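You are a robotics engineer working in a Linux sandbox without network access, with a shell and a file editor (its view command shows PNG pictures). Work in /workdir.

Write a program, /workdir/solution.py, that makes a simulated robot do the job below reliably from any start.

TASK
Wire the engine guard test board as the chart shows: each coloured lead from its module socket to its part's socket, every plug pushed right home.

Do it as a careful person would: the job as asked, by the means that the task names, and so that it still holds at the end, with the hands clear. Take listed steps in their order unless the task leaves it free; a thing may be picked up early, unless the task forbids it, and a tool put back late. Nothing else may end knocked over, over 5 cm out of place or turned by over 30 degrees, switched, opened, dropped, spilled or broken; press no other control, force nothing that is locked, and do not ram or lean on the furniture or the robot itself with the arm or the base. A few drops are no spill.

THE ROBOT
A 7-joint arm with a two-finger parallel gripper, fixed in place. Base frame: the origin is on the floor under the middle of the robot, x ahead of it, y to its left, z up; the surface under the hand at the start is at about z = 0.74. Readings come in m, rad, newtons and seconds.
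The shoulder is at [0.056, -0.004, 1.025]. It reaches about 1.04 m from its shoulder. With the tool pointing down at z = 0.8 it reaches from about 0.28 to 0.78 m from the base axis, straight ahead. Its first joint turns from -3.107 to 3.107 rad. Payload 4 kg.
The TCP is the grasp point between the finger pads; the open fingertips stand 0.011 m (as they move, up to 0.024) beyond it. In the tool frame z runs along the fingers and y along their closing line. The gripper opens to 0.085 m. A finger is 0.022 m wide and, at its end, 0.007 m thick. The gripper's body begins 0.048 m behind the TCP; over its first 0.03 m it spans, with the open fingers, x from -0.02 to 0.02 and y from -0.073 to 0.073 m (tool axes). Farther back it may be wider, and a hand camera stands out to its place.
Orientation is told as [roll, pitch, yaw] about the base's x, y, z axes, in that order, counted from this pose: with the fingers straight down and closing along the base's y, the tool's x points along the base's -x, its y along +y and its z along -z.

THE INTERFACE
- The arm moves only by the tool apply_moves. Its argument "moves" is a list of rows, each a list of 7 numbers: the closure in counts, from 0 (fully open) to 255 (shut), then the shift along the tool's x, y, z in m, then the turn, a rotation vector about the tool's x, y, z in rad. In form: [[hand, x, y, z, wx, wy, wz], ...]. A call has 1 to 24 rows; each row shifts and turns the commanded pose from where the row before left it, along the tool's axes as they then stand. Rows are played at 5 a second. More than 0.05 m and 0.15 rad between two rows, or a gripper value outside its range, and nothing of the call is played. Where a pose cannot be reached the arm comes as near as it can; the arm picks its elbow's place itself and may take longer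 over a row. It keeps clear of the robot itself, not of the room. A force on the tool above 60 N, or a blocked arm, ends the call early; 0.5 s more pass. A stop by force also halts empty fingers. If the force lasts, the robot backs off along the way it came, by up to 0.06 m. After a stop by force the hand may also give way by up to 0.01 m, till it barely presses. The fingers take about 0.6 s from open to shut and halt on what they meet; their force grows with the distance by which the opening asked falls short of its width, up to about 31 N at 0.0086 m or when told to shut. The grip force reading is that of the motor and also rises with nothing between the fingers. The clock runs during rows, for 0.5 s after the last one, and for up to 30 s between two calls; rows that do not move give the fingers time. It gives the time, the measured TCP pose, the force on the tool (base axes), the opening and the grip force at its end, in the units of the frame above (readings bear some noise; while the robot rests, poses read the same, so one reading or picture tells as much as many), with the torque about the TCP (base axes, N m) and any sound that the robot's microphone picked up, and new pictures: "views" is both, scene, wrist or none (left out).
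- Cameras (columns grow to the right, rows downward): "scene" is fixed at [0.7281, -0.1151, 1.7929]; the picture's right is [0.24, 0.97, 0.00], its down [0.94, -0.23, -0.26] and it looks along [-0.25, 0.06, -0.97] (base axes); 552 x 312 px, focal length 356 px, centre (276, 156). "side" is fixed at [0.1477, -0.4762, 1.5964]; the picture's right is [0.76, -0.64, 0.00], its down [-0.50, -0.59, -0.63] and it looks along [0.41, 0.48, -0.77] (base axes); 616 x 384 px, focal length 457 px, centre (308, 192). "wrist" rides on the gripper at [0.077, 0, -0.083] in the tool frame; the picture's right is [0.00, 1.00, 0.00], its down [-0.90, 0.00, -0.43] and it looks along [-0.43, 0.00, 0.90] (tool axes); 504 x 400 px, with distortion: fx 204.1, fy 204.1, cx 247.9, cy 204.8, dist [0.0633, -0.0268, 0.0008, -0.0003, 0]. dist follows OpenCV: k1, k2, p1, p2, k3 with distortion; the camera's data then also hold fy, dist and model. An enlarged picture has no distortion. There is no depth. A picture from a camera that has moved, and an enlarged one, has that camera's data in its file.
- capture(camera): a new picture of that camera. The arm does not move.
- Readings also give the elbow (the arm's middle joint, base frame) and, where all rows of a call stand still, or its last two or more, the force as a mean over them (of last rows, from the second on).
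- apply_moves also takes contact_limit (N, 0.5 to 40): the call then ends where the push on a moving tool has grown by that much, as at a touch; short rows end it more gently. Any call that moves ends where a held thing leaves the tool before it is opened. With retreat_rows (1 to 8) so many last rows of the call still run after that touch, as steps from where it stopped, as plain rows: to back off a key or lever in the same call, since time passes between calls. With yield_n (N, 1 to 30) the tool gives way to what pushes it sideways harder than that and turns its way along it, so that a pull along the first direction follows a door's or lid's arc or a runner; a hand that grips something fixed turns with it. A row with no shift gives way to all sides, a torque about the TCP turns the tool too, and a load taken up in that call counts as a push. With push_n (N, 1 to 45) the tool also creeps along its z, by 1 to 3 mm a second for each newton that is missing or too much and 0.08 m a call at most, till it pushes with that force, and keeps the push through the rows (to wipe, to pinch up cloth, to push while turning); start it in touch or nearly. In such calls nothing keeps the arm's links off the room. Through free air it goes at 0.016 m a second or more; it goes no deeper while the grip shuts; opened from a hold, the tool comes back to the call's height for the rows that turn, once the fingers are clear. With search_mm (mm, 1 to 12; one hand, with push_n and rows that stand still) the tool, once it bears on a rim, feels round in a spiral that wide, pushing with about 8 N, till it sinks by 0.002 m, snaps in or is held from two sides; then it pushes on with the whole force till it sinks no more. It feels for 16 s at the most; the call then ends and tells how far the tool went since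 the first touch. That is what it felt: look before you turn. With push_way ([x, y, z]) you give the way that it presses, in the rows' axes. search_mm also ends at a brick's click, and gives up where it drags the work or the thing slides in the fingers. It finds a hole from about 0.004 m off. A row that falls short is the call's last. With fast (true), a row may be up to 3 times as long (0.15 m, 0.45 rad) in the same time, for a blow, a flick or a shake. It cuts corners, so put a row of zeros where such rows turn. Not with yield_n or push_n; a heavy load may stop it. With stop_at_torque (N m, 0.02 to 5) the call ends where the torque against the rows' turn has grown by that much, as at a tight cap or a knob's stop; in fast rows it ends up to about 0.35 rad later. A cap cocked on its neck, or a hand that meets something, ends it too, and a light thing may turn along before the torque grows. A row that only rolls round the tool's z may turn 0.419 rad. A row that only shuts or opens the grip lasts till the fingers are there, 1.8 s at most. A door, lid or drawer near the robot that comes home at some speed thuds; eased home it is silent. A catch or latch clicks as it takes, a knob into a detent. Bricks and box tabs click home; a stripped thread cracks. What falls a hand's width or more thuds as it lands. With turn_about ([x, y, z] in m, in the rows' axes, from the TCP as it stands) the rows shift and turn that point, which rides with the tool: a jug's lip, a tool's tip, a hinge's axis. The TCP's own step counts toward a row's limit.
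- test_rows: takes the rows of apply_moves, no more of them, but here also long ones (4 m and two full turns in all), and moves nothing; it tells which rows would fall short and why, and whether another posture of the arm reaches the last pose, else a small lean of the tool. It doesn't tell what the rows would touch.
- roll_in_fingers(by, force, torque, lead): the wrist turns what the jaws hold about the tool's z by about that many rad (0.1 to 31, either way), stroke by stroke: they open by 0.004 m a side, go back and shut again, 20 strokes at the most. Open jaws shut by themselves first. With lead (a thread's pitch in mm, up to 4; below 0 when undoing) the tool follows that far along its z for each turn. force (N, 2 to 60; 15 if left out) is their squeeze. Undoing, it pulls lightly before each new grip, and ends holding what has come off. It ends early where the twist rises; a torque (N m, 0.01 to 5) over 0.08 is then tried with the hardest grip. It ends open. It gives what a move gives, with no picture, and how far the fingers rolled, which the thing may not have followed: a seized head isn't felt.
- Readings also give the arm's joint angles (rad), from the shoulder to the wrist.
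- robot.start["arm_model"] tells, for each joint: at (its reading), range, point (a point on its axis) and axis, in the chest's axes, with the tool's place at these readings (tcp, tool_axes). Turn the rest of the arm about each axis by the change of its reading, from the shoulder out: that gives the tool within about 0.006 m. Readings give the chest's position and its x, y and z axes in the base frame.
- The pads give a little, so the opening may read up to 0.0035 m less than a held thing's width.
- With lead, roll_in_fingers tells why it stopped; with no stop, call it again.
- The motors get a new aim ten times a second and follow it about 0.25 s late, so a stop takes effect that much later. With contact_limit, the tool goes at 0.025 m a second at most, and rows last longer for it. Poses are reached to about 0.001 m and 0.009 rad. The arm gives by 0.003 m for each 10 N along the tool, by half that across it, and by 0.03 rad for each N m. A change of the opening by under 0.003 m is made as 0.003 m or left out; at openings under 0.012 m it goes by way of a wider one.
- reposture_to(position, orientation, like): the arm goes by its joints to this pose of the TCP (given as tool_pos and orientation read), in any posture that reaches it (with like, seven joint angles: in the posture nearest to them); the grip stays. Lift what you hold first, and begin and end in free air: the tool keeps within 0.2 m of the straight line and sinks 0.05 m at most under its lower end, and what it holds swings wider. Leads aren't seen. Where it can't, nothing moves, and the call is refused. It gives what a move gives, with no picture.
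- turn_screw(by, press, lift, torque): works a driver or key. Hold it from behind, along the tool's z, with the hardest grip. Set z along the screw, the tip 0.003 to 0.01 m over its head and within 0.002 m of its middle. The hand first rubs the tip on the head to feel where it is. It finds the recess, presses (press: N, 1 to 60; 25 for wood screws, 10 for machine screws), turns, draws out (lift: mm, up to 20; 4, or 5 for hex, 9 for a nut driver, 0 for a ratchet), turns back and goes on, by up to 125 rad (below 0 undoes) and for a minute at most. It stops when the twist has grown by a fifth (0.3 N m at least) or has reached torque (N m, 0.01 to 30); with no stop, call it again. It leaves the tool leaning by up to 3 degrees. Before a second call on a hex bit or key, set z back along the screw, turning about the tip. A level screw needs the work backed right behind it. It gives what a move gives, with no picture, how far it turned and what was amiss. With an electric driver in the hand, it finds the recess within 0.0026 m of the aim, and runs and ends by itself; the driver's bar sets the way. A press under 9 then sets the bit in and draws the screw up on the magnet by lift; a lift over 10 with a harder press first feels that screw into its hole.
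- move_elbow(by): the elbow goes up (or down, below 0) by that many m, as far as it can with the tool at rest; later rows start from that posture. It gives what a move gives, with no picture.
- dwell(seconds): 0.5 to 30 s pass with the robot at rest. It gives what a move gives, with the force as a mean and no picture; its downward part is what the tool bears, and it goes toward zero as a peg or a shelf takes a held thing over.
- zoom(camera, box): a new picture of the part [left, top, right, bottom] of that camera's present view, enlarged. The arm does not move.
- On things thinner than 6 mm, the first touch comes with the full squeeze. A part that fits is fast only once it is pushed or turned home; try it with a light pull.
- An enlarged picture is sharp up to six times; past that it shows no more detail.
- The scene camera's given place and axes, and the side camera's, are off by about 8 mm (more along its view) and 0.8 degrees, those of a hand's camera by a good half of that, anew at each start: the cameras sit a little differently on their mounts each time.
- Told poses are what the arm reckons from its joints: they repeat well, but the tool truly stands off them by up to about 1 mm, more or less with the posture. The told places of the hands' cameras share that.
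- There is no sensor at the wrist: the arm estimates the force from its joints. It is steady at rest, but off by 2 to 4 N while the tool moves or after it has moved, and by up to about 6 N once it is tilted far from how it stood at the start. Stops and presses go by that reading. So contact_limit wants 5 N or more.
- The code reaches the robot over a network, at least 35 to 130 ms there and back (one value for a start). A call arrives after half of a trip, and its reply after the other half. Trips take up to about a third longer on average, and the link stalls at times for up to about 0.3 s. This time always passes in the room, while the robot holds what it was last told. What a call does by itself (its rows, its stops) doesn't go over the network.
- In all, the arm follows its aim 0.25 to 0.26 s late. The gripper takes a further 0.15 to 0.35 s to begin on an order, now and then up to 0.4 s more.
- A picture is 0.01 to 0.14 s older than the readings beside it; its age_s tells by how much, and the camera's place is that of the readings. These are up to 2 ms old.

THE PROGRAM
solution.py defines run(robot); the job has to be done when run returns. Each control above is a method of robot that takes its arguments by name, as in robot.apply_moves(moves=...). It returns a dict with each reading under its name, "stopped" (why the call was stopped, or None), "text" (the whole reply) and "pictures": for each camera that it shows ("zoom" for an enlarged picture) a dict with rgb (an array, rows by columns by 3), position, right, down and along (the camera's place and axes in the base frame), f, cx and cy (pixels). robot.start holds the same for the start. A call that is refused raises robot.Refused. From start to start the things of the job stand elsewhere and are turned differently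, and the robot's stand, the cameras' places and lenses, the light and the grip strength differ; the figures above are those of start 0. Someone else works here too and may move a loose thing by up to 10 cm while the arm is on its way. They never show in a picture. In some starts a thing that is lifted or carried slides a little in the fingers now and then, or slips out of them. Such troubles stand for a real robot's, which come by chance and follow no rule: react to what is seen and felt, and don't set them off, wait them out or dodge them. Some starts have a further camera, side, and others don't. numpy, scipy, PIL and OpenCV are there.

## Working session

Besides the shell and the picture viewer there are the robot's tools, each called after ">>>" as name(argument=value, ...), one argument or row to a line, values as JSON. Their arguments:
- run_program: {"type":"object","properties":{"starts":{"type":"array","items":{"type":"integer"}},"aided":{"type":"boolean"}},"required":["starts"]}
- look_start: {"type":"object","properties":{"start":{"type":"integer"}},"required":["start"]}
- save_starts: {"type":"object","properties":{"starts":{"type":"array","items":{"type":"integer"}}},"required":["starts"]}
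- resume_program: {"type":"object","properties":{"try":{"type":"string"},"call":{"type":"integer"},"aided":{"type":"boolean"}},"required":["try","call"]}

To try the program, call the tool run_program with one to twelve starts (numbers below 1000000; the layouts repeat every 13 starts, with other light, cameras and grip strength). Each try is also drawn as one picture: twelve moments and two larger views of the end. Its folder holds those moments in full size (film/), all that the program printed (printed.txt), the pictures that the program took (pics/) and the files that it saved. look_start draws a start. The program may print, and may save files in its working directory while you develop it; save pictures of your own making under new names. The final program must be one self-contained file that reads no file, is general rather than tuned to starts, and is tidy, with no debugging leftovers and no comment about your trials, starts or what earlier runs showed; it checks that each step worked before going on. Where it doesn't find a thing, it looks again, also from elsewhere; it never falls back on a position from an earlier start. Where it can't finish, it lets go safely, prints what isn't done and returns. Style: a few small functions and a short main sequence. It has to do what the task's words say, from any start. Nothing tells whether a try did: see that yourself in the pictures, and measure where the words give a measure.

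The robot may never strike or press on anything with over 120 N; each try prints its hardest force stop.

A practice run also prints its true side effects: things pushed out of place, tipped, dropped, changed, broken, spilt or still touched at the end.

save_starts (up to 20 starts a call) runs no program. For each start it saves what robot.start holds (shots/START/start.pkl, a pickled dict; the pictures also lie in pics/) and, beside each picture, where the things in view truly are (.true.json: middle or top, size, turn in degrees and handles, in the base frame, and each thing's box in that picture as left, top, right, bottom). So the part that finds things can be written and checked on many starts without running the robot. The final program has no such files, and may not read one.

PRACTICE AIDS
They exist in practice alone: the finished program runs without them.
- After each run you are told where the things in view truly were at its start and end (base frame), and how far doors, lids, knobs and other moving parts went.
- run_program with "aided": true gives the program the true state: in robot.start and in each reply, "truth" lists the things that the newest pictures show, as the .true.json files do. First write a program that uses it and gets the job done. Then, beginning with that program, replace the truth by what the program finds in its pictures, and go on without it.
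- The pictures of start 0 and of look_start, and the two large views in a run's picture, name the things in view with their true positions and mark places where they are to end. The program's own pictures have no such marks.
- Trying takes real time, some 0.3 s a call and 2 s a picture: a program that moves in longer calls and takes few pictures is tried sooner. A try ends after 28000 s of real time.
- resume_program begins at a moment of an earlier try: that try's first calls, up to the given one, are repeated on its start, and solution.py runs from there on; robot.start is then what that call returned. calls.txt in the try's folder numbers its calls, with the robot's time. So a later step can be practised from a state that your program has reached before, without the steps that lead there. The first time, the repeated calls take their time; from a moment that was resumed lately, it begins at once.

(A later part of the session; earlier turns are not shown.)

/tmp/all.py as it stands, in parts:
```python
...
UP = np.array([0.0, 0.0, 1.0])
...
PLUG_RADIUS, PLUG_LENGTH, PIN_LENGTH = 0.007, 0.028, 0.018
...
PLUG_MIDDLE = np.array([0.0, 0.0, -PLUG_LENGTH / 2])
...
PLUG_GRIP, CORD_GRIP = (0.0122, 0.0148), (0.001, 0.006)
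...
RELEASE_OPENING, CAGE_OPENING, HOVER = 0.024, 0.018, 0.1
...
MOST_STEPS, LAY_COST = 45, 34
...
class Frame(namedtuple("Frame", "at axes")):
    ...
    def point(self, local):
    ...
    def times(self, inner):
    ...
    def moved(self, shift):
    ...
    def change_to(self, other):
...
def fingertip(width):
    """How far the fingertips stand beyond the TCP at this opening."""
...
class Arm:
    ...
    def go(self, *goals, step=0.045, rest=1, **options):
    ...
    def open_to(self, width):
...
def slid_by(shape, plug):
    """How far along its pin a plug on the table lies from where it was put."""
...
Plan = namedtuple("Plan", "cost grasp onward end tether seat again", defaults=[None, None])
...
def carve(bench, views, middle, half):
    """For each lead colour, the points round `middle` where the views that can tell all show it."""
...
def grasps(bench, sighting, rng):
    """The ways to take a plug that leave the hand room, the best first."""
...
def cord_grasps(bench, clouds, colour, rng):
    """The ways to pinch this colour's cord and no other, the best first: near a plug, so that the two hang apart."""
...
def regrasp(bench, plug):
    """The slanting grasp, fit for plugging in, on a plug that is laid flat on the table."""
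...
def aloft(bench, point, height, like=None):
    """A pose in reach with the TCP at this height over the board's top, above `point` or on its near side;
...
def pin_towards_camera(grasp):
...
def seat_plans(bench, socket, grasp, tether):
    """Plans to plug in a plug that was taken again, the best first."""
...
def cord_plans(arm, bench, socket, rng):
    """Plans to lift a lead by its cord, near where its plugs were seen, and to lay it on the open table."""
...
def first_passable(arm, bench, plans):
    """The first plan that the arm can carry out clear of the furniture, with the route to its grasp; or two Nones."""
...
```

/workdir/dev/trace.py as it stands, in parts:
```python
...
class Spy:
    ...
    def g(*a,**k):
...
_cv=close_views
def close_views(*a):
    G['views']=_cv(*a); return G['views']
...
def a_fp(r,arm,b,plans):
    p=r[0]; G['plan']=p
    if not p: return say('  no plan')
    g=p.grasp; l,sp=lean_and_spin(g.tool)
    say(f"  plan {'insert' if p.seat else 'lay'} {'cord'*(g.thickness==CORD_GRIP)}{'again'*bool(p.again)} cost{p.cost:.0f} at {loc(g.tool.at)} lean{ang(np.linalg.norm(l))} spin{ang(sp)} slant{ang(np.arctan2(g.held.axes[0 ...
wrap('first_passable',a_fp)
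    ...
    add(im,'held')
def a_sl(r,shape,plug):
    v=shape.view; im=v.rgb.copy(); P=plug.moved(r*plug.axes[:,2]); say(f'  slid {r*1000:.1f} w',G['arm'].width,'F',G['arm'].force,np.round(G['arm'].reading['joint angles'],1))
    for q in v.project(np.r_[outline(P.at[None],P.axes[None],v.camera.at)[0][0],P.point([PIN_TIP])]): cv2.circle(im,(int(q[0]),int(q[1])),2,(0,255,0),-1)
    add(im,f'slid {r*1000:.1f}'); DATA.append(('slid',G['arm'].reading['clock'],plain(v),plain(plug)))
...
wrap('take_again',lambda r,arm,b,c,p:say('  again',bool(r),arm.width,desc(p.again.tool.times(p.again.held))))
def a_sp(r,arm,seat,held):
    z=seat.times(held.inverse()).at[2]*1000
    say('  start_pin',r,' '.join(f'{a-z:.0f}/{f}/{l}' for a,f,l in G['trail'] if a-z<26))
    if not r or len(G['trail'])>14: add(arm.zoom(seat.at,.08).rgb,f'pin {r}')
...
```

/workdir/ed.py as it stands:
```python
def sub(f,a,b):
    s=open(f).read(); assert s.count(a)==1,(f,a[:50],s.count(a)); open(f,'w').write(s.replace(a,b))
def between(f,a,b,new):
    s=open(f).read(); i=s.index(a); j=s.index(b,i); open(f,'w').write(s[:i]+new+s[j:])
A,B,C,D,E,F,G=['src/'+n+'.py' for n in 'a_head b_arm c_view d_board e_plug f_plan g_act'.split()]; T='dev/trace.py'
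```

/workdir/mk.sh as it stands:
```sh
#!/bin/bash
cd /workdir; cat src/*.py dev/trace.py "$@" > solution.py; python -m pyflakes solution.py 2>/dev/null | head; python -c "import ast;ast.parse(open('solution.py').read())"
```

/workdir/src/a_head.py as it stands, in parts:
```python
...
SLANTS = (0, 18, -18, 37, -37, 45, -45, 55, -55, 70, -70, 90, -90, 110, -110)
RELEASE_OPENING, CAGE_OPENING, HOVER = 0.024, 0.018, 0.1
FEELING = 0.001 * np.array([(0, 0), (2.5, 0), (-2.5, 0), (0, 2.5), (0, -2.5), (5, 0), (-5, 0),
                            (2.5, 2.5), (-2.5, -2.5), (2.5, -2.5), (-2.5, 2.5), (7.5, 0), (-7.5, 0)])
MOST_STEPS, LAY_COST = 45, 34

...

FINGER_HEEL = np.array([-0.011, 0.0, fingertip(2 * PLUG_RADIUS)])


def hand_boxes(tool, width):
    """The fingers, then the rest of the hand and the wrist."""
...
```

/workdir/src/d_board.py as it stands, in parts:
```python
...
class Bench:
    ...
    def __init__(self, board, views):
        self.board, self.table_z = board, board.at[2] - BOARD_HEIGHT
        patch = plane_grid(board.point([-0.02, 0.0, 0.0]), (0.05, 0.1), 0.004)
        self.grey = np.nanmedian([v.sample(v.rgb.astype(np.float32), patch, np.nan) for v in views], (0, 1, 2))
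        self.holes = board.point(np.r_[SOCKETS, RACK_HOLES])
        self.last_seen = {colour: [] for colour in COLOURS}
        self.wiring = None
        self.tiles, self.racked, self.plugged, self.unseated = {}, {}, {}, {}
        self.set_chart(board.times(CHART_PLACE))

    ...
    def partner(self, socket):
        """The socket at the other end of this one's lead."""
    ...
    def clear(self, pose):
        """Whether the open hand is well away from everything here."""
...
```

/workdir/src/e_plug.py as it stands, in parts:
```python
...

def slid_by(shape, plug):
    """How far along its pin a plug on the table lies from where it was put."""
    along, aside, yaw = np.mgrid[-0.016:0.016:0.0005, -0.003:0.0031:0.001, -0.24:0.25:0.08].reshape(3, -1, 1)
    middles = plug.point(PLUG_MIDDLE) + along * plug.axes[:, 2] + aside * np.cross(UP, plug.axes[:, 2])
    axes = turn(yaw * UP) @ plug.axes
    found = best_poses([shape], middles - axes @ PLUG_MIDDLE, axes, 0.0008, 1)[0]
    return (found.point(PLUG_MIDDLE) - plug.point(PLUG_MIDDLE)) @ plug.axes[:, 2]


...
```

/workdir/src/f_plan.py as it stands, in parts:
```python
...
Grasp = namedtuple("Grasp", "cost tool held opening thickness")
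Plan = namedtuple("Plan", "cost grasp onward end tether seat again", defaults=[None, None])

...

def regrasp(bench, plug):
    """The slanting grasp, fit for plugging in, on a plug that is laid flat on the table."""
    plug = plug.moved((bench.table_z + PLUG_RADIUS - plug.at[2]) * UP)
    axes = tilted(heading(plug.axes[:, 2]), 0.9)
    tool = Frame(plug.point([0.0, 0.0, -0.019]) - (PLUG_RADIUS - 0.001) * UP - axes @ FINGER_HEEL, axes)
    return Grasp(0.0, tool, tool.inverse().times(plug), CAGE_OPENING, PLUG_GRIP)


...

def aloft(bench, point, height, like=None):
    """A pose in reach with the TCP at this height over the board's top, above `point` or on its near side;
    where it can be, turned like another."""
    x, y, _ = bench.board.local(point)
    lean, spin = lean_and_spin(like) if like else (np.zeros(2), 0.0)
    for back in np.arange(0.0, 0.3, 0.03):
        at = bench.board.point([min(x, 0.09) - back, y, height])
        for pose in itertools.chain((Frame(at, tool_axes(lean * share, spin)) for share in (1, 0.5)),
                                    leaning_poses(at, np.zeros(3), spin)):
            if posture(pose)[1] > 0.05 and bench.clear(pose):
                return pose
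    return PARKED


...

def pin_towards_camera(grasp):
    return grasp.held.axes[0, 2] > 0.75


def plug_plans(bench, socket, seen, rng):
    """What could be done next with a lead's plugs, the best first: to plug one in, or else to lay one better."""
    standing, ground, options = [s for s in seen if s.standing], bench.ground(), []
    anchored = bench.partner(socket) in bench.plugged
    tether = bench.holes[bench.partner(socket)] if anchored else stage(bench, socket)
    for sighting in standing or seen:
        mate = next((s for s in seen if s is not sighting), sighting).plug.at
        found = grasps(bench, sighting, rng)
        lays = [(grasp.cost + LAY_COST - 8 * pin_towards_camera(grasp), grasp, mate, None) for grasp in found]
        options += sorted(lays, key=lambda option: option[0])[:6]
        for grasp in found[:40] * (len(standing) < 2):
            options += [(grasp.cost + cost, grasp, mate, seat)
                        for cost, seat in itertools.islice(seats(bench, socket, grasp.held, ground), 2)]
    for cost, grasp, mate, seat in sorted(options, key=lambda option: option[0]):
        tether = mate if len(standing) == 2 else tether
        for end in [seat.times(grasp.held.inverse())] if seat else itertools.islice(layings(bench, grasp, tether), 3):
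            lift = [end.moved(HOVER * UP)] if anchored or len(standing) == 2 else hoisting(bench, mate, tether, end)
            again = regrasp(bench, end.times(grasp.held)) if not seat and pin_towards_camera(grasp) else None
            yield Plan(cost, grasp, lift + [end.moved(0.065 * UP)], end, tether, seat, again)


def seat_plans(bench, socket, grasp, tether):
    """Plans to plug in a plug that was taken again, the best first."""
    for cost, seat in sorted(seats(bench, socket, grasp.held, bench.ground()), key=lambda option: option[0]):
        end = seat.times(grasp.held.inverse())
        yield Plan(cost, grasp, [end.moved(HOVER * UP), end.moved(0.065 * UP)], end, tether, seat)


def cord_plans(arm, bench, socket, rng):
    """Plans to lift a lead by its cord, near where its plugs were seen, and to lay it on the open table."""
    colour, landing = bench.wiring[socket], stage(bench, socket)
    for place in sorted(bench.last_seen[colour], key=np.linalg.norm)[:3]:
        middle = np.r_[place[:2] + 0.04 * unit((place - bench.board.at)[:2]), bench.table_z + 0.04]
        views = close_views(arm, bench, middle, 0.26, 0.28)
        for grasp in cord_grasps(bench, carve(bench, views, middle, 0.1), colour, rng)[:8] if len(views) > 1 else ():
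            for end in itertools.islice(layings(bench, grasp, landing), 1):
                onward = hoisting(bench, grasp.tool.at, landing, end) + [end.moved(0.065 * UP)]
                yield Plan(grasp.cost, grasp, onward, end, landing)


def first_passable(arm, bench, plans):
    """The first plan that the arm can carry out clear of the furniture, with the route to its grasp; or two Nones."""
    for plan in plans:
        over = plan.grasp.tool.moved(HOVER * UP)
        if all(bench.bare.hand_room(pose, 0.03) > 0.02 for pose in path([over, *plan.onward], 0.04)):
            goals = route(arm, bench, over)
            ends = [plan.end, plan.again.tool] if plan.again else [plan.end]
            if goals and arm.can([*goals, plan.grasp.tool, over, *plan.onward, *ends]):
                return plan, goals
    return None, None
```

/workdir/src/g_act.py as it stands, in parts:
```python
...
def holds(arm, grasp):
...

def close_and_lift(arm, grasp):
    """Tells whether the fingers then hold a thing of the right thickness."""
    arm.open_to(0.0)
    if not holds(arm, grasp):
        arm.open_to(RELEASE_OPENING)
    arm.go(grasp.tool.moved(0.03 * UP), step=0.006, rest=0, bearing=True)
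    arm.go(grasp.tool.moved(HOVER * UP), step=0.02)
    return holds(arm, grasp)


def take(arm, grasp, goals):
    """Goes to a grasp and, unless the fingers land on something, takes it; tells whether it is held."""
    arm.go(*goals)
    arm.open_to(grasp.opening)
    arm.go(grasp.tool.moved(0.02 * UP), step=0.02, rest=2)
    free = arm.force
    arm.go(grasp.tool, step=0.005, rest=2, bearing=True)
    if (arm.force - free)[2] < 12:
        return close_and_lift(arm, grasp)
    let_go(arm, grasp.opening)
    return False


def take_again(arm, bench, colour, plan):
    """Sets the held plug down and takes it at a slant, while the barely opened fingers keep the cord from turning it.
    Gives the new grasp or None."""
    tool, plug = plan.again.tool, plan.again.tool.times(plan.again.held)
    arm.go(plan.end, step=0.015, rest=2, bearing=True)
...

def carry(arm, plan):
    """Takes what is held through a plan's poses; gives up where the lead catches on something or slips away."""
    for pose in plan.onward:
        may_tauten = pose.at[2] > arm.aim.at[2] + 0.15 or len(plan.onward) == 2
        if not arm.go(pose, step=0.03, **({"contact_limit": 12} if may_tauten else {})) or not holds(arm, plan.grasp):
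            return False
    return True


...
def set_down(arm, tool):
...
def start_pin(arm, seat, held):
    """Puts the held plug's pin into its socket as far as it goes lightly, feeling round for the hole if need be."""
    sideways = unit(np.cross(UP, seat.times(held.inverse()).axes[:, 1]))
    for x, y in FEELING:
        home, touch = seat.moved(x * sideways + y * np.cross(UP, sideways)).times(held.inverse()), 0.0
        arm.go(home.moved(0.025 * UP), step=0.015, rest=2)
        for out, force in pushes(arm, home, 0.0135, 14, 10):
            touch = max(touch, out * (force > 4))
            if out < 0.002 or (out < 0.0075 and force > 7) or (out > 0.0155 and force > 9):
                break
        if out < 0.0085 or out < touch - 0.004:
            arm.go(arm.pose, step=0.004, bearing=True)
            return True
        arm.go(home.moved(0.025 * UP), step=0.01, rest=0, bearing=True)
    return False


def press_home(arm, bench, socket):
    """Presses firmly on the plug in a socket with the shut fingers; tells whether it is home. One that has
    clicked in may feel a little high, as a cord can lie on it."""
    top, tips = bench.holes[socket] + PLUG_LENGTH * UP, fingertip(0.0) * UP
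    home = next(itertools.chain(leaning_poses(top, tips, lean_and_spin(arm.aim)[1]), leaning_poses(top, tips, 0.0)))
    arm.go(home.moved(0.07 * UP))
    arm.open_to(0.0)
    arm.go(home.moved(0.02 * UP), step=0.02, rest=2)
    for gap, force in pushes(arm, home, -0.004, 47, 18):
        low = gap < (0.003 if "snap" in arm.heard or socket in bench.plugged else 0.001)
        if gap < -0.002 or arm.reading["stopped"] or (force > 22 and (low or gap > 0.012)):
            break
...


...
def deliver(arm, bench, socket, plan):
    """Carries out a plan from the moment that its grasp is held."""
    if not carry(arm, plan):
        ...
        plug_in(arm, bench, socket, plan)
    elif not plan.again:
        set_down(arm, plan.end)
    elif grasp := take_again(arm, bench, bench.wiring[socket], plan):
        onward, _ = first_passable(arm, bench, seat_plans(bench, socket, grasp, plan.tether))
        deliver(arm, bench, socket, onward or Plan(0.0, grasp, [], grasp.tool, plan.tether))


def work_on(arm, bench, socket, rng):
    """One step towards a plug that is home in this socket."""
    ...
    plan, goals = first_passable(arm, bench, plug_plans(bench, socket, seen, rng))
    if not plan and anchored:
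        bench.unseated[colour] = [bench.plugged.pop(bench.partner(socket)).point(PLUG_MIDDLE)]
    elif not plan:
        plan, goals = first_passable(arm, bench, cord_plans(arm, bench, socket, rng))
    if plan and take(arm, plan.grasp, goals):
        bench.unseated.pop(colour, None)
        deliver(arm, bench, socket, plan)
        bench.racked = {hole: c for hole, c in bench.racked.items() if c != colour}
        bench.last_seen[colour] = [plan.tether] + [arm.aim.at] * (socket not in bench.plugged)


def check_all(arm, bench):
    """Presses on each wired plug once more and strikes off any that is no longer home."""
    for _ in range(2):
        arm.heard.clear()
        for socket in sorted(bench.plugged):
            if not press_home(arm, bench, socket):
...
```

View /workdir/my/a.png

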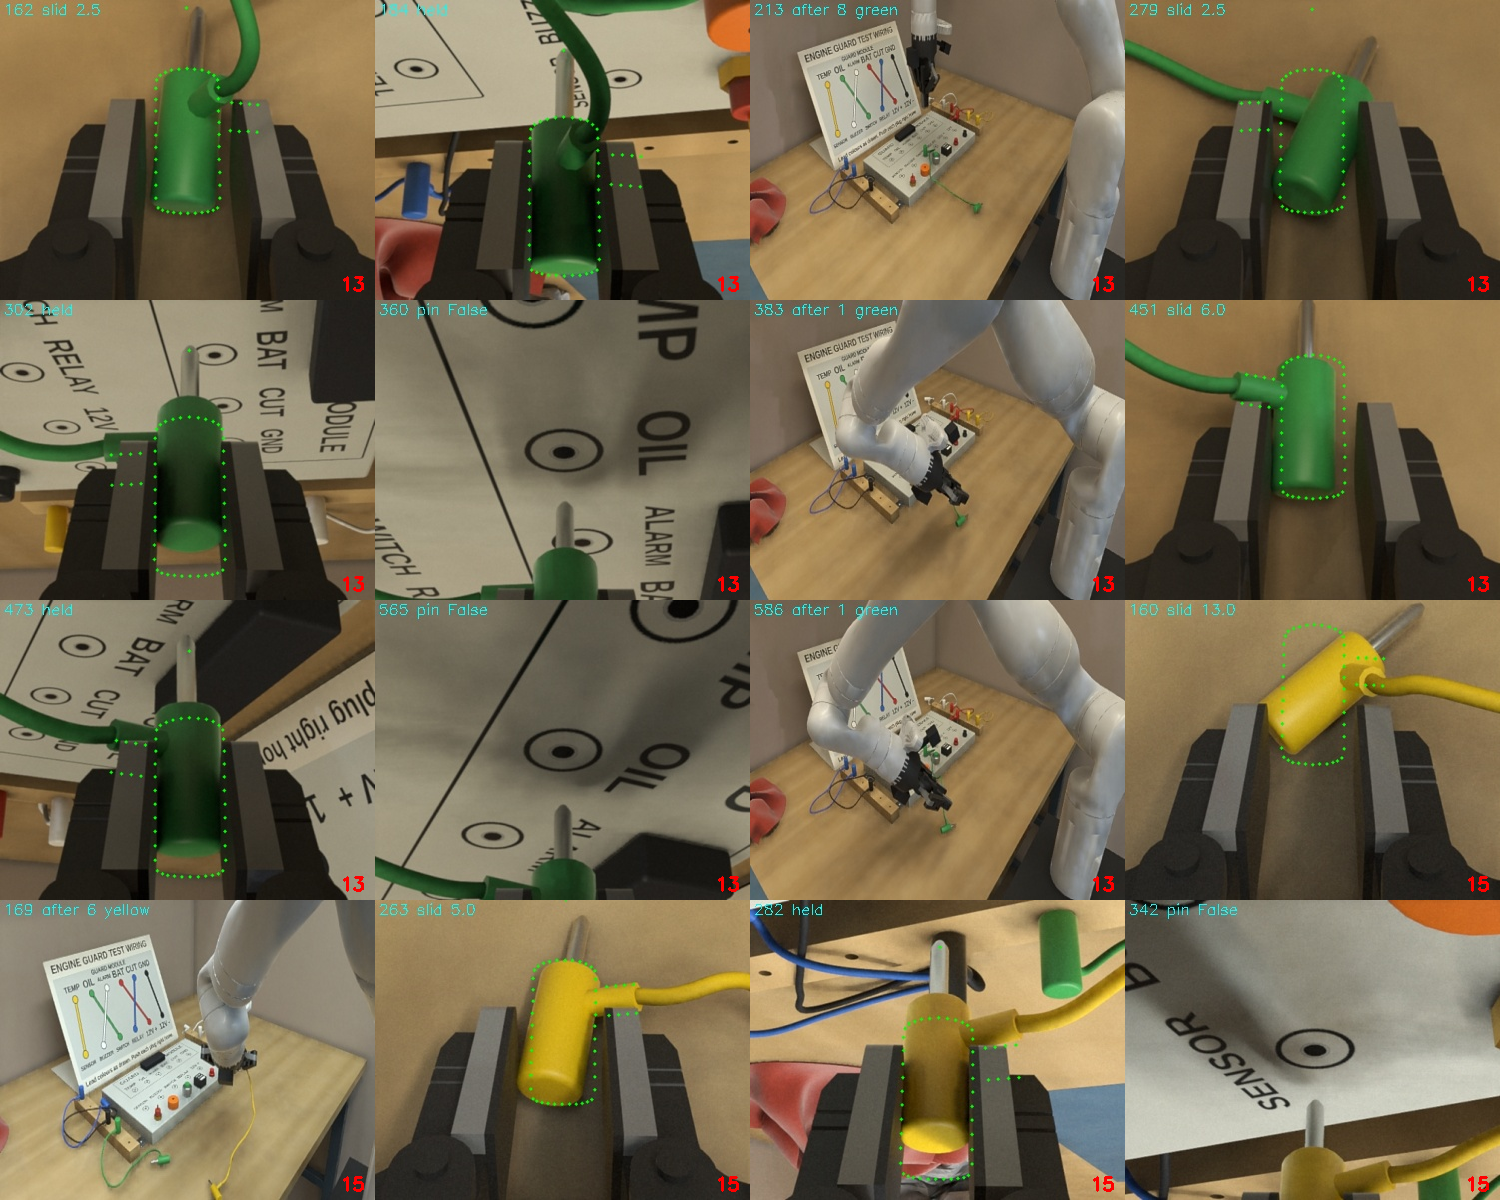

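View /workdir/my/b.png

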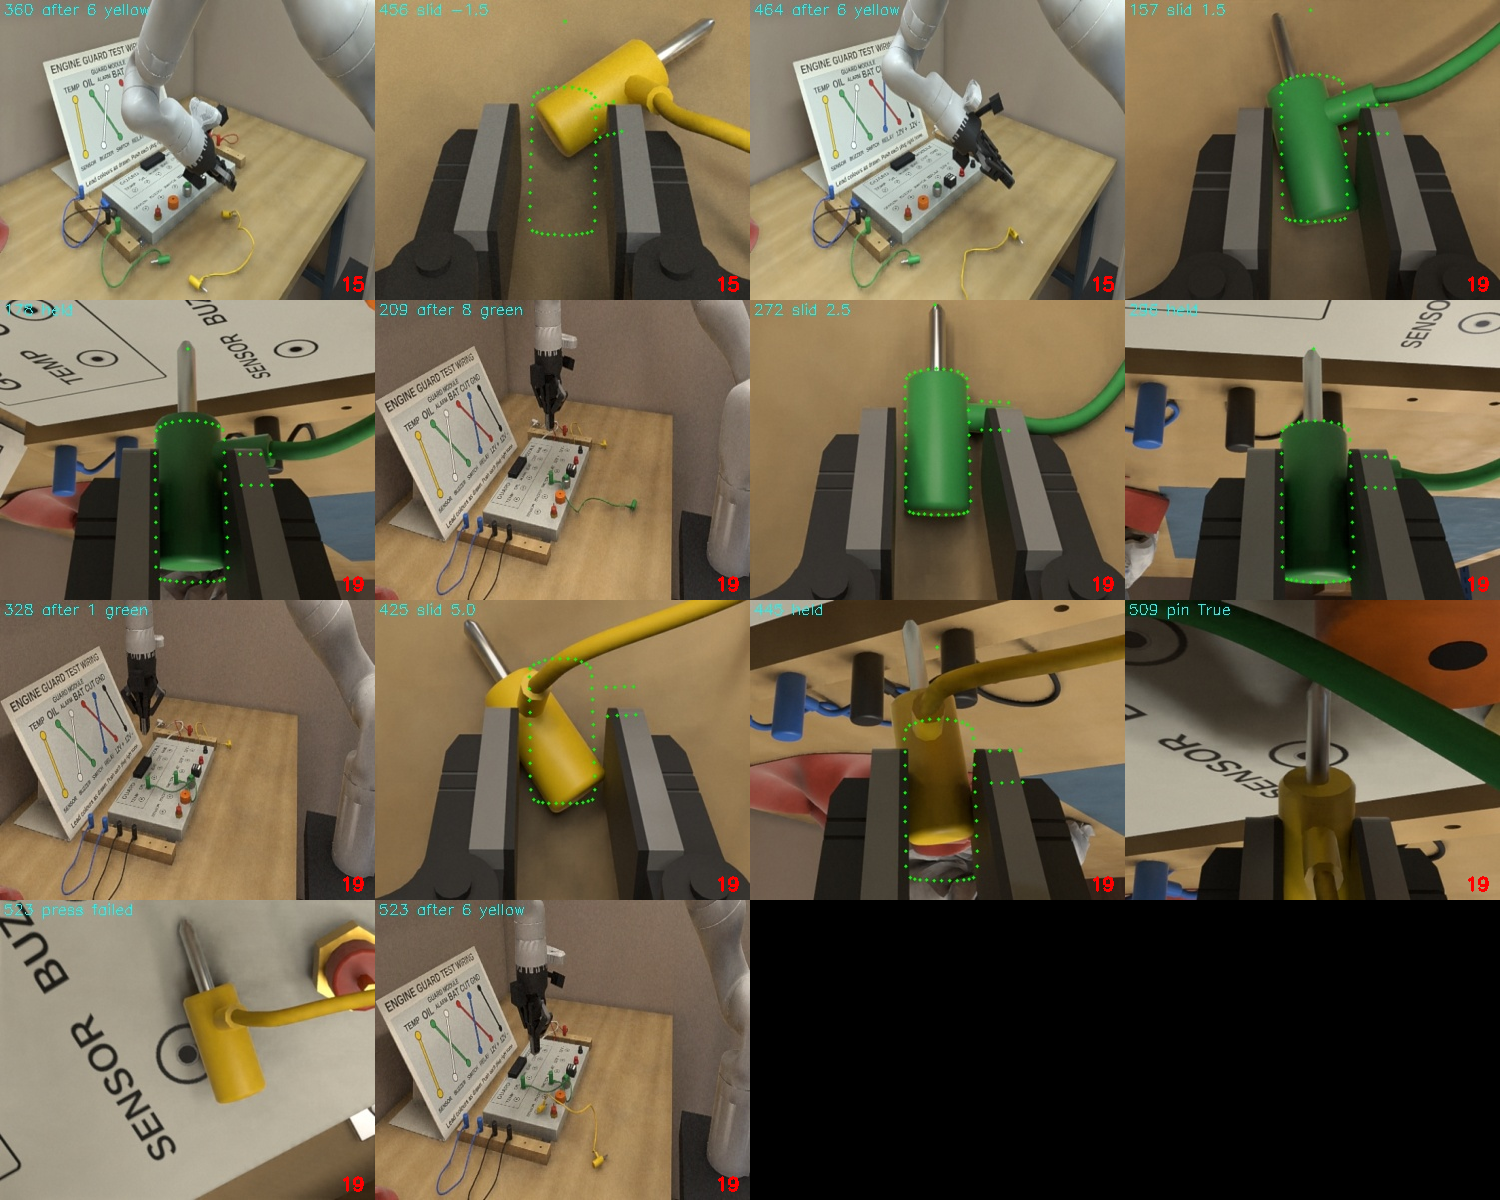

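```bash
cd /workdir && python summ.py 016; python - <<'E'
import cv2,glob,numpy as np
ims=[]
for s in (22,17,21):
    for f in sorted(glob.glob(f'runs/018_start{s}/m*.jpg')):
        im=cv2.imread(f); cv2.putText(im,str(s),(340,290),0,.6,(0,0,255),2); ims.append(im)
print(len(ims))
def sheet(ims,name):
    ims=ims+[np.zeros_like(ims[0])]*(-len(ims)%4)
    cv2.imwrite(name,np.vstack([np.hstack(ims[i:i+4]) for i in range(0,len(ims),4)]))
sheet(ims[:20],'my/a.png')
E
```

```text
016_start13 30 8gre:I+ 7whi:I[pin] 7whi:L 7whi:I+ 6yel:L 6yel:I+ 10red:I+ 11bla:I+ 9blu:L 9blu:I+ 2whi:L 0yel:L 1gre:L 3red:L 5bla:L 4blu:L 4blu:L 1gre:I+ 5bla:xxL[slip][take] 5bla:xIp3+ 4blu:L 4blu:L 0yel:0 6yel:I[POP]+ 0yel:L 0yel:0 6yel:I[POP]+ 3red:L 3red:I+ 2whi:I+
016_start15 30 8gre:I+ 6yel:L 6yel:I+ 7whi:I+ 11bla:Ip3+ 10red:L 10red:I+ 9blu:I+ 0yel:L 2whi:L 3red:I+ 4blu:Ip6+ 1gre:L 5bla:L 5bla:L 5bla:L 5bla:L 1gre:I+ 0yel:I+ 2whi:L 2whi:xI+ 5bla:I[take] 5bla:Ip2[press] 5bla:xL[take] 5bla:I[take] 5bla:L 5bla:L 5bla:L[carry] 5bla:I+ INSPECT++++++++
016_start17 21 7whi:0C 7whi:I[slip][take] 7whi:I[pin] 7whi:L 8gre:xL 8gre:I+ 6yel:xL 6yel:I+ 10red:L 10red:I+ 11bla:Ip2+ 9blu:I+ 7whi:I+ 4blu:I+ 0yel:I+ 2whi:I+ 3red:I+ 5bla:I+ 1gre:L 1gre:I+ INSPECT+++++++
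016_start18 25 8gre:I+ 7whi:I+ 6yel:L 6yel:L 6yel:I+ 11bla:L 11bla:I+ 10red:L 10red:Ip3+ 9blu:0C 9blu:I+ 0yel:I+ 1gre:L 1gre:L 1gre:L 1gre:L 2whi:I+ 3red:I+ 4blu:0 9blu:I[POP]+ 4blu:L 4blu:I+ 5bla:I+ 1gre:I+ INSPECT++++++++
016_start20 17 8gre:I+ 7whi:xxI+ 6yel:xIp5+ 11bla:L 11bla:I+ 10red:L 10red:I+ 9blu:0C 9blu:I+ 0yel:Ip3+ 1gre:I+ 3red:I+ 2whi:L 4blu:I+ 5bla:Ip6+ 2whi:I+ INSPECT++++++++
016_start21 30 8gre:I+ 7whi:L 7whi:I+ 6yel:I+ 11bla:L 11bla:Ip2+ 10red:L 10red:I+ 9blu:L 9blu:L 9blu:I+ 1gre:L 3red:L 5bla:L 0yel:I+ 2whi:L[carry][reach][THUD] 4blu:I+ 3red:I+ 1gre:L 1gre:I[slip][take] 1gre:I[press] 5bla:I+ 2whi:xI[press] 2whi:I[take] 2whi:I[take] 1gre:I+ 2whi:I[take] 2whi:I[take] 2whi:I[take] 2whi:I[take]
19
```

View /workdir/my/a.png

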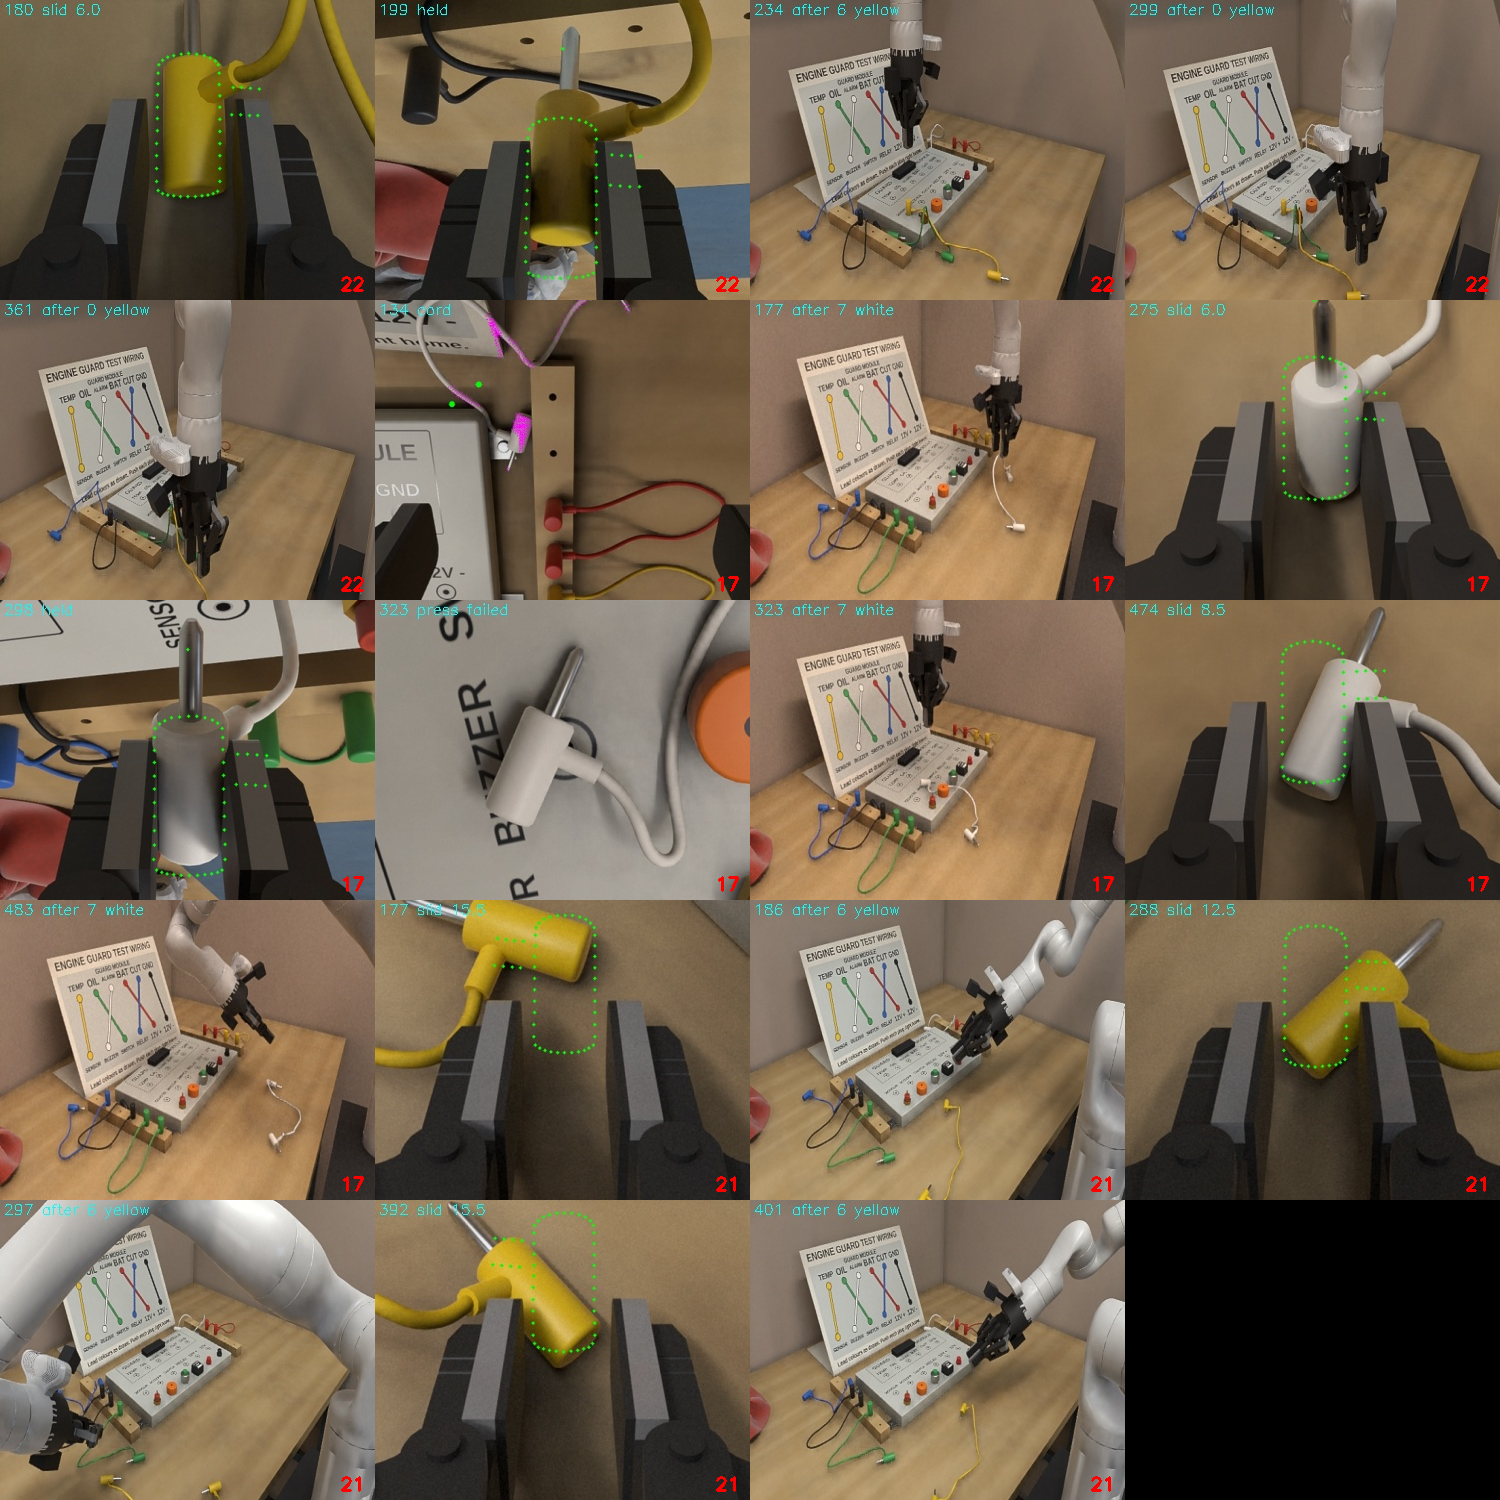

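```bash
cd /workdir && nproc; grep -l search_mm dev/*.py *.py runs/*/solution.py 2>/dev/null | head -3; awk '/== socket 0 yellow/{p=1} /== socket [1-57-9]|== socket 1[01]/{p=0} p' runs/016_start13/log.txt | cut -c1-170 | grep -v "press\|start_pin" | head -60; echo; grep -h "again\|start_pin" runs/018_start1[35]/log.txt | cut -c1-900 | sed -n '4p;6p'
```

```text
2
dev/e3.py
runs/007_start0/solution.py
[1290] == socket 0 yellow call 774
[1307]   examine yellow -325,235,-19 4 -322,245,-24 tilt90 pin62 slv-27/27
[1316]   plan lay  cost16 at -333,223,-6 lean0 spin-118 slant-90 open0.03 
[1334]   take True 0.0131 
[1346]   carry True 0.0131 -191,370,62
[1352]   laid at -190,370,-3 pin 0 slv -90
[1352]   -> not yet
[2111] == socket 0 yellow call 1283
[2134]   no plan
[2134]   -> not yet
[2137] == socket 6 yellow call 1310
[2151]   examine yellow -60,140,14 4 -60,140,1 tilt0 pin6 slv147/0 standing
[2176]   plan insert  cost-16 at -59,140,37 lean0 spin6 slant0 open0.03 sleeve157
[2189]    !  ['heard: pop'] F [-1.8, 1.9, -1.9] w 0.0134
[2193]   take True 0.0134 
[2212]   carry True 0.0134 -58,140,102
[2212]   held [0.0, 0.0, 0.0, 0.0, 0.0, 0.0] [([-0.5, 0.4, 0.0], 0)]
[2232]    !  ['heard: snap'] F [-4.7, -0.2, 12.1] w 0.0
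[2236]   -> HOME
[2241] == socket 0 yellow call 1380
[2259]   examine yellow -282,228,-19 4 -273,225,-24 tilt90 pin-23 slv-113/30
[2266]   plan lay  cost19 at -295,234,-5 lean0 spin157 slant-90 open0.03 
[2285]   take True 0.0134 
[2295]   carry True 0.0131 -190,370,63
[2301]   laid at -190,370,-2 pin 0 slv -90
[2301]   -> not yet
[2311] == socket 0 yellow call 1420
[2335]   no plan
[2335]   -> not yet
[2338] == socket 6 yellow call 1447
[2352]   examine yellow -60,140,14 4 -60,140,0 tilt0 pin54 slv156/0 standing
[2376]   plan insert  cost-15 at -62,139,36 lean0 spin39 slant0 open0.03 sleeve157
[2391]    !  ['heard: pop'] F [-1.2, 1.7, -1.7] w 0.0131
[2394]   take True 0.0131 
[2415]   carry True 0.0131 -60,139,102
[2415]   held [0.0, 0.0, 0.0, 0.0, 0.0, 0.0] [([0.4, -0.3, 1.1], 0)]
[2435]    !  ['heard: snap'] F [-3.3, 1.4, 9.5] w 0.0
[2438]   -> HOME

[250]   plan lay again cost-52 at -288,63,-3 lean17 spin-91 slant90 open0.03 
[360]   start_pin False 24/1/1 21/12/3 25/0/1 25/-1/2 20/13/1 26/0/2 25/0/1 21/12/3 25/1/1 25/2/2 21/12/1 25/-1/1 25/1/1 21/14/3 25/0/2 25/0/2 17/8/1 17/11/1 25/-1/0 26/1/1 21/13/4 25/-1/1 25/0/1 20/11/2 25/0/2 26/1/1 20/13/1 25/-1/1 25/0/1 20/13/3 25/0/1 25/1/2 20/13/1 25/0/1 25/0/2 16/6/1 16/11/2 25/0/1 25/0/2 20/11/2 25/0/1
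```

```bash
cd /workdir && cat rl.py t_plan.py summ.py; grep -h "start_pin" runs/016_start*/log.txt | cut -c1-200 | awk 'NR%4==0'
```

```text
from dl import *
def replay(run):
    D=pickle.load(open(f'/workdir/runs/{run}/data.pkl','rb'))
    board,chart,grey,wiring,me=[d for d in D if d[0]=='bench'][0][1]
    ex=[d for d in D if d[0]=='examine']
    B=Bench(Frame(*board),[mkview(v) for v in ex[0][4]]); B.grey=grey; B.wiring=wiring; B.set_chart(Frame(*chart))
    return B,D
def loc(B,p): return ','.join(str(int(round(x*1000))) for x in B.board.local(p))
def ang(x): return int(round(np.degrees(x)))
def desc(B,p): return f"{loc(B,p.at)} tilt{ang(np.arccos(-p.axes[2,2]))} pin{ang(heading(p.axes[:,2]))} slv{ang(heading(p.axes[:,0]))}/{ang(np.arcsin(p.axes[2,0]))}"
from rl import *
import warnings,time,dl; warnings.simplefilter('ignore')
B,D=replay(sys.argv[1]); rng=np.random.default_rng(0)
for i in PART_SOCKETS: B.plugged[i]=upright(B.holes[i])
for d in D:
    if d[0]!='examine' or d[1]<float(sys.argv[2]) or not d[6]: continue
    _,clock,c,place,views,known,plug=d; plug=Frame(*plug); views=[mkview(v) for v in views]
    B.tiles={0:(views[0],{'a':np.zeros(views[0].rgb.shape[:2],np.float32)})}
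    s=B.wiring.index(c); t=time.time()
    p=next(plug_plans(B,s,[Sighting(plug,False,views)],rng),None)
    if not p: print(clock,c,'none'); continue
    g=p.grasp; out=f"{clock:.0f} {c[:3]} {desc(B,plug)} slant{ang(np.arctan2(g.held.axes[0,2],g.held.axes[2,2]))} cost{p.cost:.0f} "
    if p.seat: out+='insert'
    else:
        out+='-> '+desc(B,p.end.times(g.held))
        if p.again: out+=f" seats{len(list(seat_plans(B,s,p.again,p.tether)))} swing{[in_reach(x) for x in swing(B,p.end,p.again.tool)].count(False)}"
    print(out,f'{time.time()-t:.1f}s')
import sys,re,glob
for r in sys.argv[1:]:
  for d in sorted(glob.glob(f'/workdir/runs/{r}*')):
    L=open(d+'/log.txt').read().split('\n'); out=[]; cur=None
    for l in L:
        m=re.search(r'== socket (\d+) (\w+)',l)
        if m: cur=[f"{m[1]}{m[2][:3]}:"]; out.append(cur); continue
        if '== inspect' in l: cur=['INSPECT']; out.append(cur); continue
        if cur is None: continue
        if 'examine' in l and l.endswith('None'): cur.append('x')
        if 'plan lay' in l: cur.append('C' if 'cord' in l else 'A' if 'again' in l else 'L')
        if 'plan insert' in l: cur.append('I')
        if 'no plan' in l: cur.append('0')
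        if 'take False' in l: cur.append('[take]')
        if 'again False' in l: cur.append('[again]')
        if 'carry False' in l: cur.append('[carry]')
        if 'start_pin' in l: cur.append('[pin]' if 'False' in l else ('' if len(re.findall(r' 2[45]/',l))<2 else f"p{len(re.findall(r' 2[45]/',l))//2+1}"))
        if 'press' in l: cur.append('[press]' if 'False' in l else '+')
        if 'pop' in l: cur.append('[POP]')
        if 'thud' in l: cur.append('[THUD]')
        if 'out of reach' in l: cur.append('[reach]')
        if 'REFUSED' in l: cur.append('[ref]')
        if 'left the' in l or 'leaves' in l: cur.append('[slip]')
        if 'Traceback' in l: cur.append('[CRASH]')
    print(d.split('/')[-1],len(out),' '.join(''.join(c) for c in out))
[778]   start_pin True 25/1 16/5 11/6 11/6 9/8 6/9 6/2
[1766]   start_pin True 25/-3 14/-2 12/1 10/2 7/3 6/6 6/0
[2579]   start_pin True 24/0 14/1 13/5 12/8 8/6 7/9 7/1
[504]   start_pin True 25/1 14/1 13/4 12/8 7/6 6/10 6/2
[1175]   start_pin True 25/2 14/3 13/5 12/9 11/12 6/8 6/4
[2000]   start_pin True 25/1 16/5 12/4 11/7 7/7 6/6 6/1
[772]   start_pin True 25/0 15/0 13/4 12/7 11/9 10/12 10/-1
[1450]   start_pin True 25/-1 17/4 17/10 9/2 7/3 6/6 6/0
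[1866]   start_pin True 25/0 14/1 13/4 12/7 7/4 6/7 7/0
[164]   start_pin True 25/-2 14/-1 13/2 12/5 7/2 6/6 6/-1
[958]   start_pin True 25/-3 18/6 18/10 25/-2 25/-2 18/6 18/10 25/-3 25/-3 16/3 12/2 9/4 7/2 6/6 6/1
[1709]   start_pin True 26/-1 15/-2 12/0 11/5 7/2 5/5 5/0
[2224]   start_pin True 26/-1 15/-1 14/2 13/6 7/4 7/6 7/0
[685]   start_pin True 25/3 15/4 13/5 12/9 11/13 7/11 7/3
[1352]   start_pin True 25/2 14/2 12/5 11/8 8/9 6/10 6/3
[1861]   start_pin True 25/3 15/2 12/3 11/7 7/6 5/8 5/3
[714]   start_pin True 25/0 18/9 18/14 25/-2 25/-1 14/2 13/3 12/7 8/6 6/8 6/1
[1725]   start_pin True 25/3 14/3 13/6 12/8 7/8 6/10 6/4
[2236]   start_pin True 24/1 14/1 11/1 8/2 5/2 2/2 2/2
```

```bash
cd /workdir && cp -r src /tmp/src018 && cp dev/trace.py /tmp/trace018.py && python - <<'E'
from ed import *
sub(A,"RELEASE_OPENING, CAGE_OPENING, HOVER = 0.024, 0.018, 0.1","RELEASE_OPENING, HOVER = 0.024, 0.1")
sub(A,"MOST_STEPS, LAY_COST = 45, 34","MOST_STEPS, LAY_COST = 60, 34")
sub(A,"FINGER_HEEL = np.array([-0.011, 0.0, fingertip(2 * PLUG_RADIUS)])\n\n\n","")
between(E,"def slid_by(","def close_views(","")
between(F,"def regrasp(","def aloft(","")
between(F,"def pin_towards_camera(","def plug_plans(","")
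between(F,"def seat_plans(","def cord_plans(","")
sub(F,'"cost grasp onward end tether seat again", defaults=[None, None])','"grasp onward end tether seat", defaults=[None])')
sub(F,"""        found = grasps(bench, sighting, rng)
        lays = [(grasp.cost + LAY_COST - 8 * pin_towards_camera(grasp), grasp, mate, None) for grasp in found]
        options += sorted(lays, key=lambda option: option[0])[:6]
""","""        found = [grasp for grasp in grasps(bench, sighting, rng) if worth_trying(bench, grasp)]
        options += [(grasp.cost + LAY_COST, grasp, mate, None) for grasp in found[:6]]
""")
sub(F,"""            again = regrasp(bench, end.times(grasp.held)) if not seat and pin_towards_camera(grasp) else None
            yield Plan(cost, grasp, lift + [end.moved(0.065 * UP)], end, tether, seat, again)
""","""            yield Plan(grasp, lift + [end.moved(0.065 * UP)], end, tether, seat)
""")
sub(F,"for cost, grasp, mate, seat in sorted(options","for _, grasp, mate, seat in sorted(options")
sub(F,"yield Plan(grasp.cost, grasp, onward","yield Plan(grasp, onward")
sub(F,"""            ends = [plan.end, plan.again.tool] if plan.again else [plan.end]
""","")
sub(F,"*plan.onward, *ends])","*plan.onward, plan.end])")
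sub(F,"def plug_plans(",'''def worth_trying(bench, grasp):
    """Whether no grasp like this one has missed, and few others at this place."""
    near = [tool.change_to(grasp.tool) for tool in bench.missed if np.linalg.norm(tool.at - grasp.tool.at) < 0.025]
    return len(near) < 3 and all(np.linalg.norm(change[3:]) > 0.3 for change in near)


def plug_plans(''')
sub(F,"""        for grasp in cord_grasps(bench, carve(bench, views, middle, 0.1), colour, rng)[:8] if len(views) > 1 else ():
""","""        found = cord_grasps(bench, carve(bench, views, middle, 0.1), colour, rng) if len(views) > 1 else []
        for grasp in [grasp for grasp in found if worth_trying(bench, grasp)][:8]:
""")
sub(D,"        self.wiring = None\n","        self.wiring, self.missed = None, []\n")
between(G,"def close_and_lift(","def carry(",'''def take(arm, grasp, goals):
    """Goes to a grasp and, unless the fingers land on something, takes it; tells whether it is held."""
    arm.go(*goals)
    arm.open_to(grasp.opening)
    arm.go(grasp.tool.moved(0.02 * UP), step=0.02, rest=2)
    free = arm.force
    arm.go(grasp.tool, step=0.005, rest=2, bearing=True)
    if (arm.force - free)[2] < 12:
        arm.open_to(0.0)
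    if not holds(arm, grasp):
        arm.open_to(grasp.opening)
    arm.go(grasp.tool.moved(0.03 * UP), step=0.006, rest=0, bearing=True)
    arm.go(grasp.tool.moved(HOVER * UP), step=0.02)
    return holds(arm, grasp)


''')
between(G,"        if out < 0.0085 or out < touch - 0.004:","def press_home(",'''        if out < touch - (0.002 if out < 0.0085 else 0.004):
            arm.go(arm.pose, step=0.004, bearing=True)
            return True
        arm.go(home.moved(0.025 * UP), step=0.01, rest=0, bearing=True)
        if touch < 0.005 or not PLUG_GRIP[0] < arm.width < PLUG_GRIP[1]:
            break
    return False


''')
between(G,"    elif not plan.again:","def work_on(","""    else:
        set_down(arm, plan.end)


""")
between(G,"    if not plan and anchored:","def check_all(",'''    if not plan and anchored:
        bench.unseated[colour] = [bench.plugged.pop(bench.partner(socket)).point(PLUG_MIDDLE)]
    elif not plan:
        plan, goals = first_passable(arm, bench, cord_plans(arm, bench, socket, rng))
    if not plan:
        bench.missed.clear()
    elif not take(arm, plan.grasp, goals):
        bench.missed.append(plan.grasp.tool)
    else:
        bench.unseated.pop(colour, None)
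        deliver(arm, bench, socket, plan)
        bench.racked = {hole: c for hole, c in bench.racked.items() if c != colour}
        bench.last_seen[colour] = [plan.tether] + [arm.aim.at] * (socket not in bench.plugged)


''')
sub(T,"{'again'*bool(p.again)} cost{p.cost:.0f}"," cost{g.cost:.0f}")
between(T,"def a_sl(","def a_sp(","")
E
./mk.sh; sed -n '/^def start_pin/,/^def press_home/p' src/g_act.py
```

```text
def start_pin(arm, seat, held):
    """Puts the held plug's pin into its socket as far as it goes lightly, feeling round for the hole if need be."""
    sideways = unit(np.cross(UP, seat.times(held.inverse()).axes[:, 1]))
    for x, y in FEELING:
        home, touch = seat.moved(x * sideways + y * np.cross(UP, sideways)).times(held.inverse()), 0.0
        arm.go(home.moved(0.025 * UP), step=0.015, rest=2)
        for out, force in pushes(arm, home, 0.0135, 14, 10):
            touch = max(touch, out * (force > 4))
            if out < 0.002 or (out < 0.0075 and force > 7) or (out > 0.0155 and force > 9):
                break
        if out < touch - (0.002 if out < 0.0085 else 0.004):
            arm.go(arm.pose, step=0.004, bearing=True)
            return True
        arm.go(home.moved(0.025 * UP), step=0.01, rest=0, bearing=True)
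        if touch < 0.005 or not PLUG_GRIP[0] < arm.width < PLUG_GRIP[1]:
            break
    return False


def press_home(arm, bench, socket):
```

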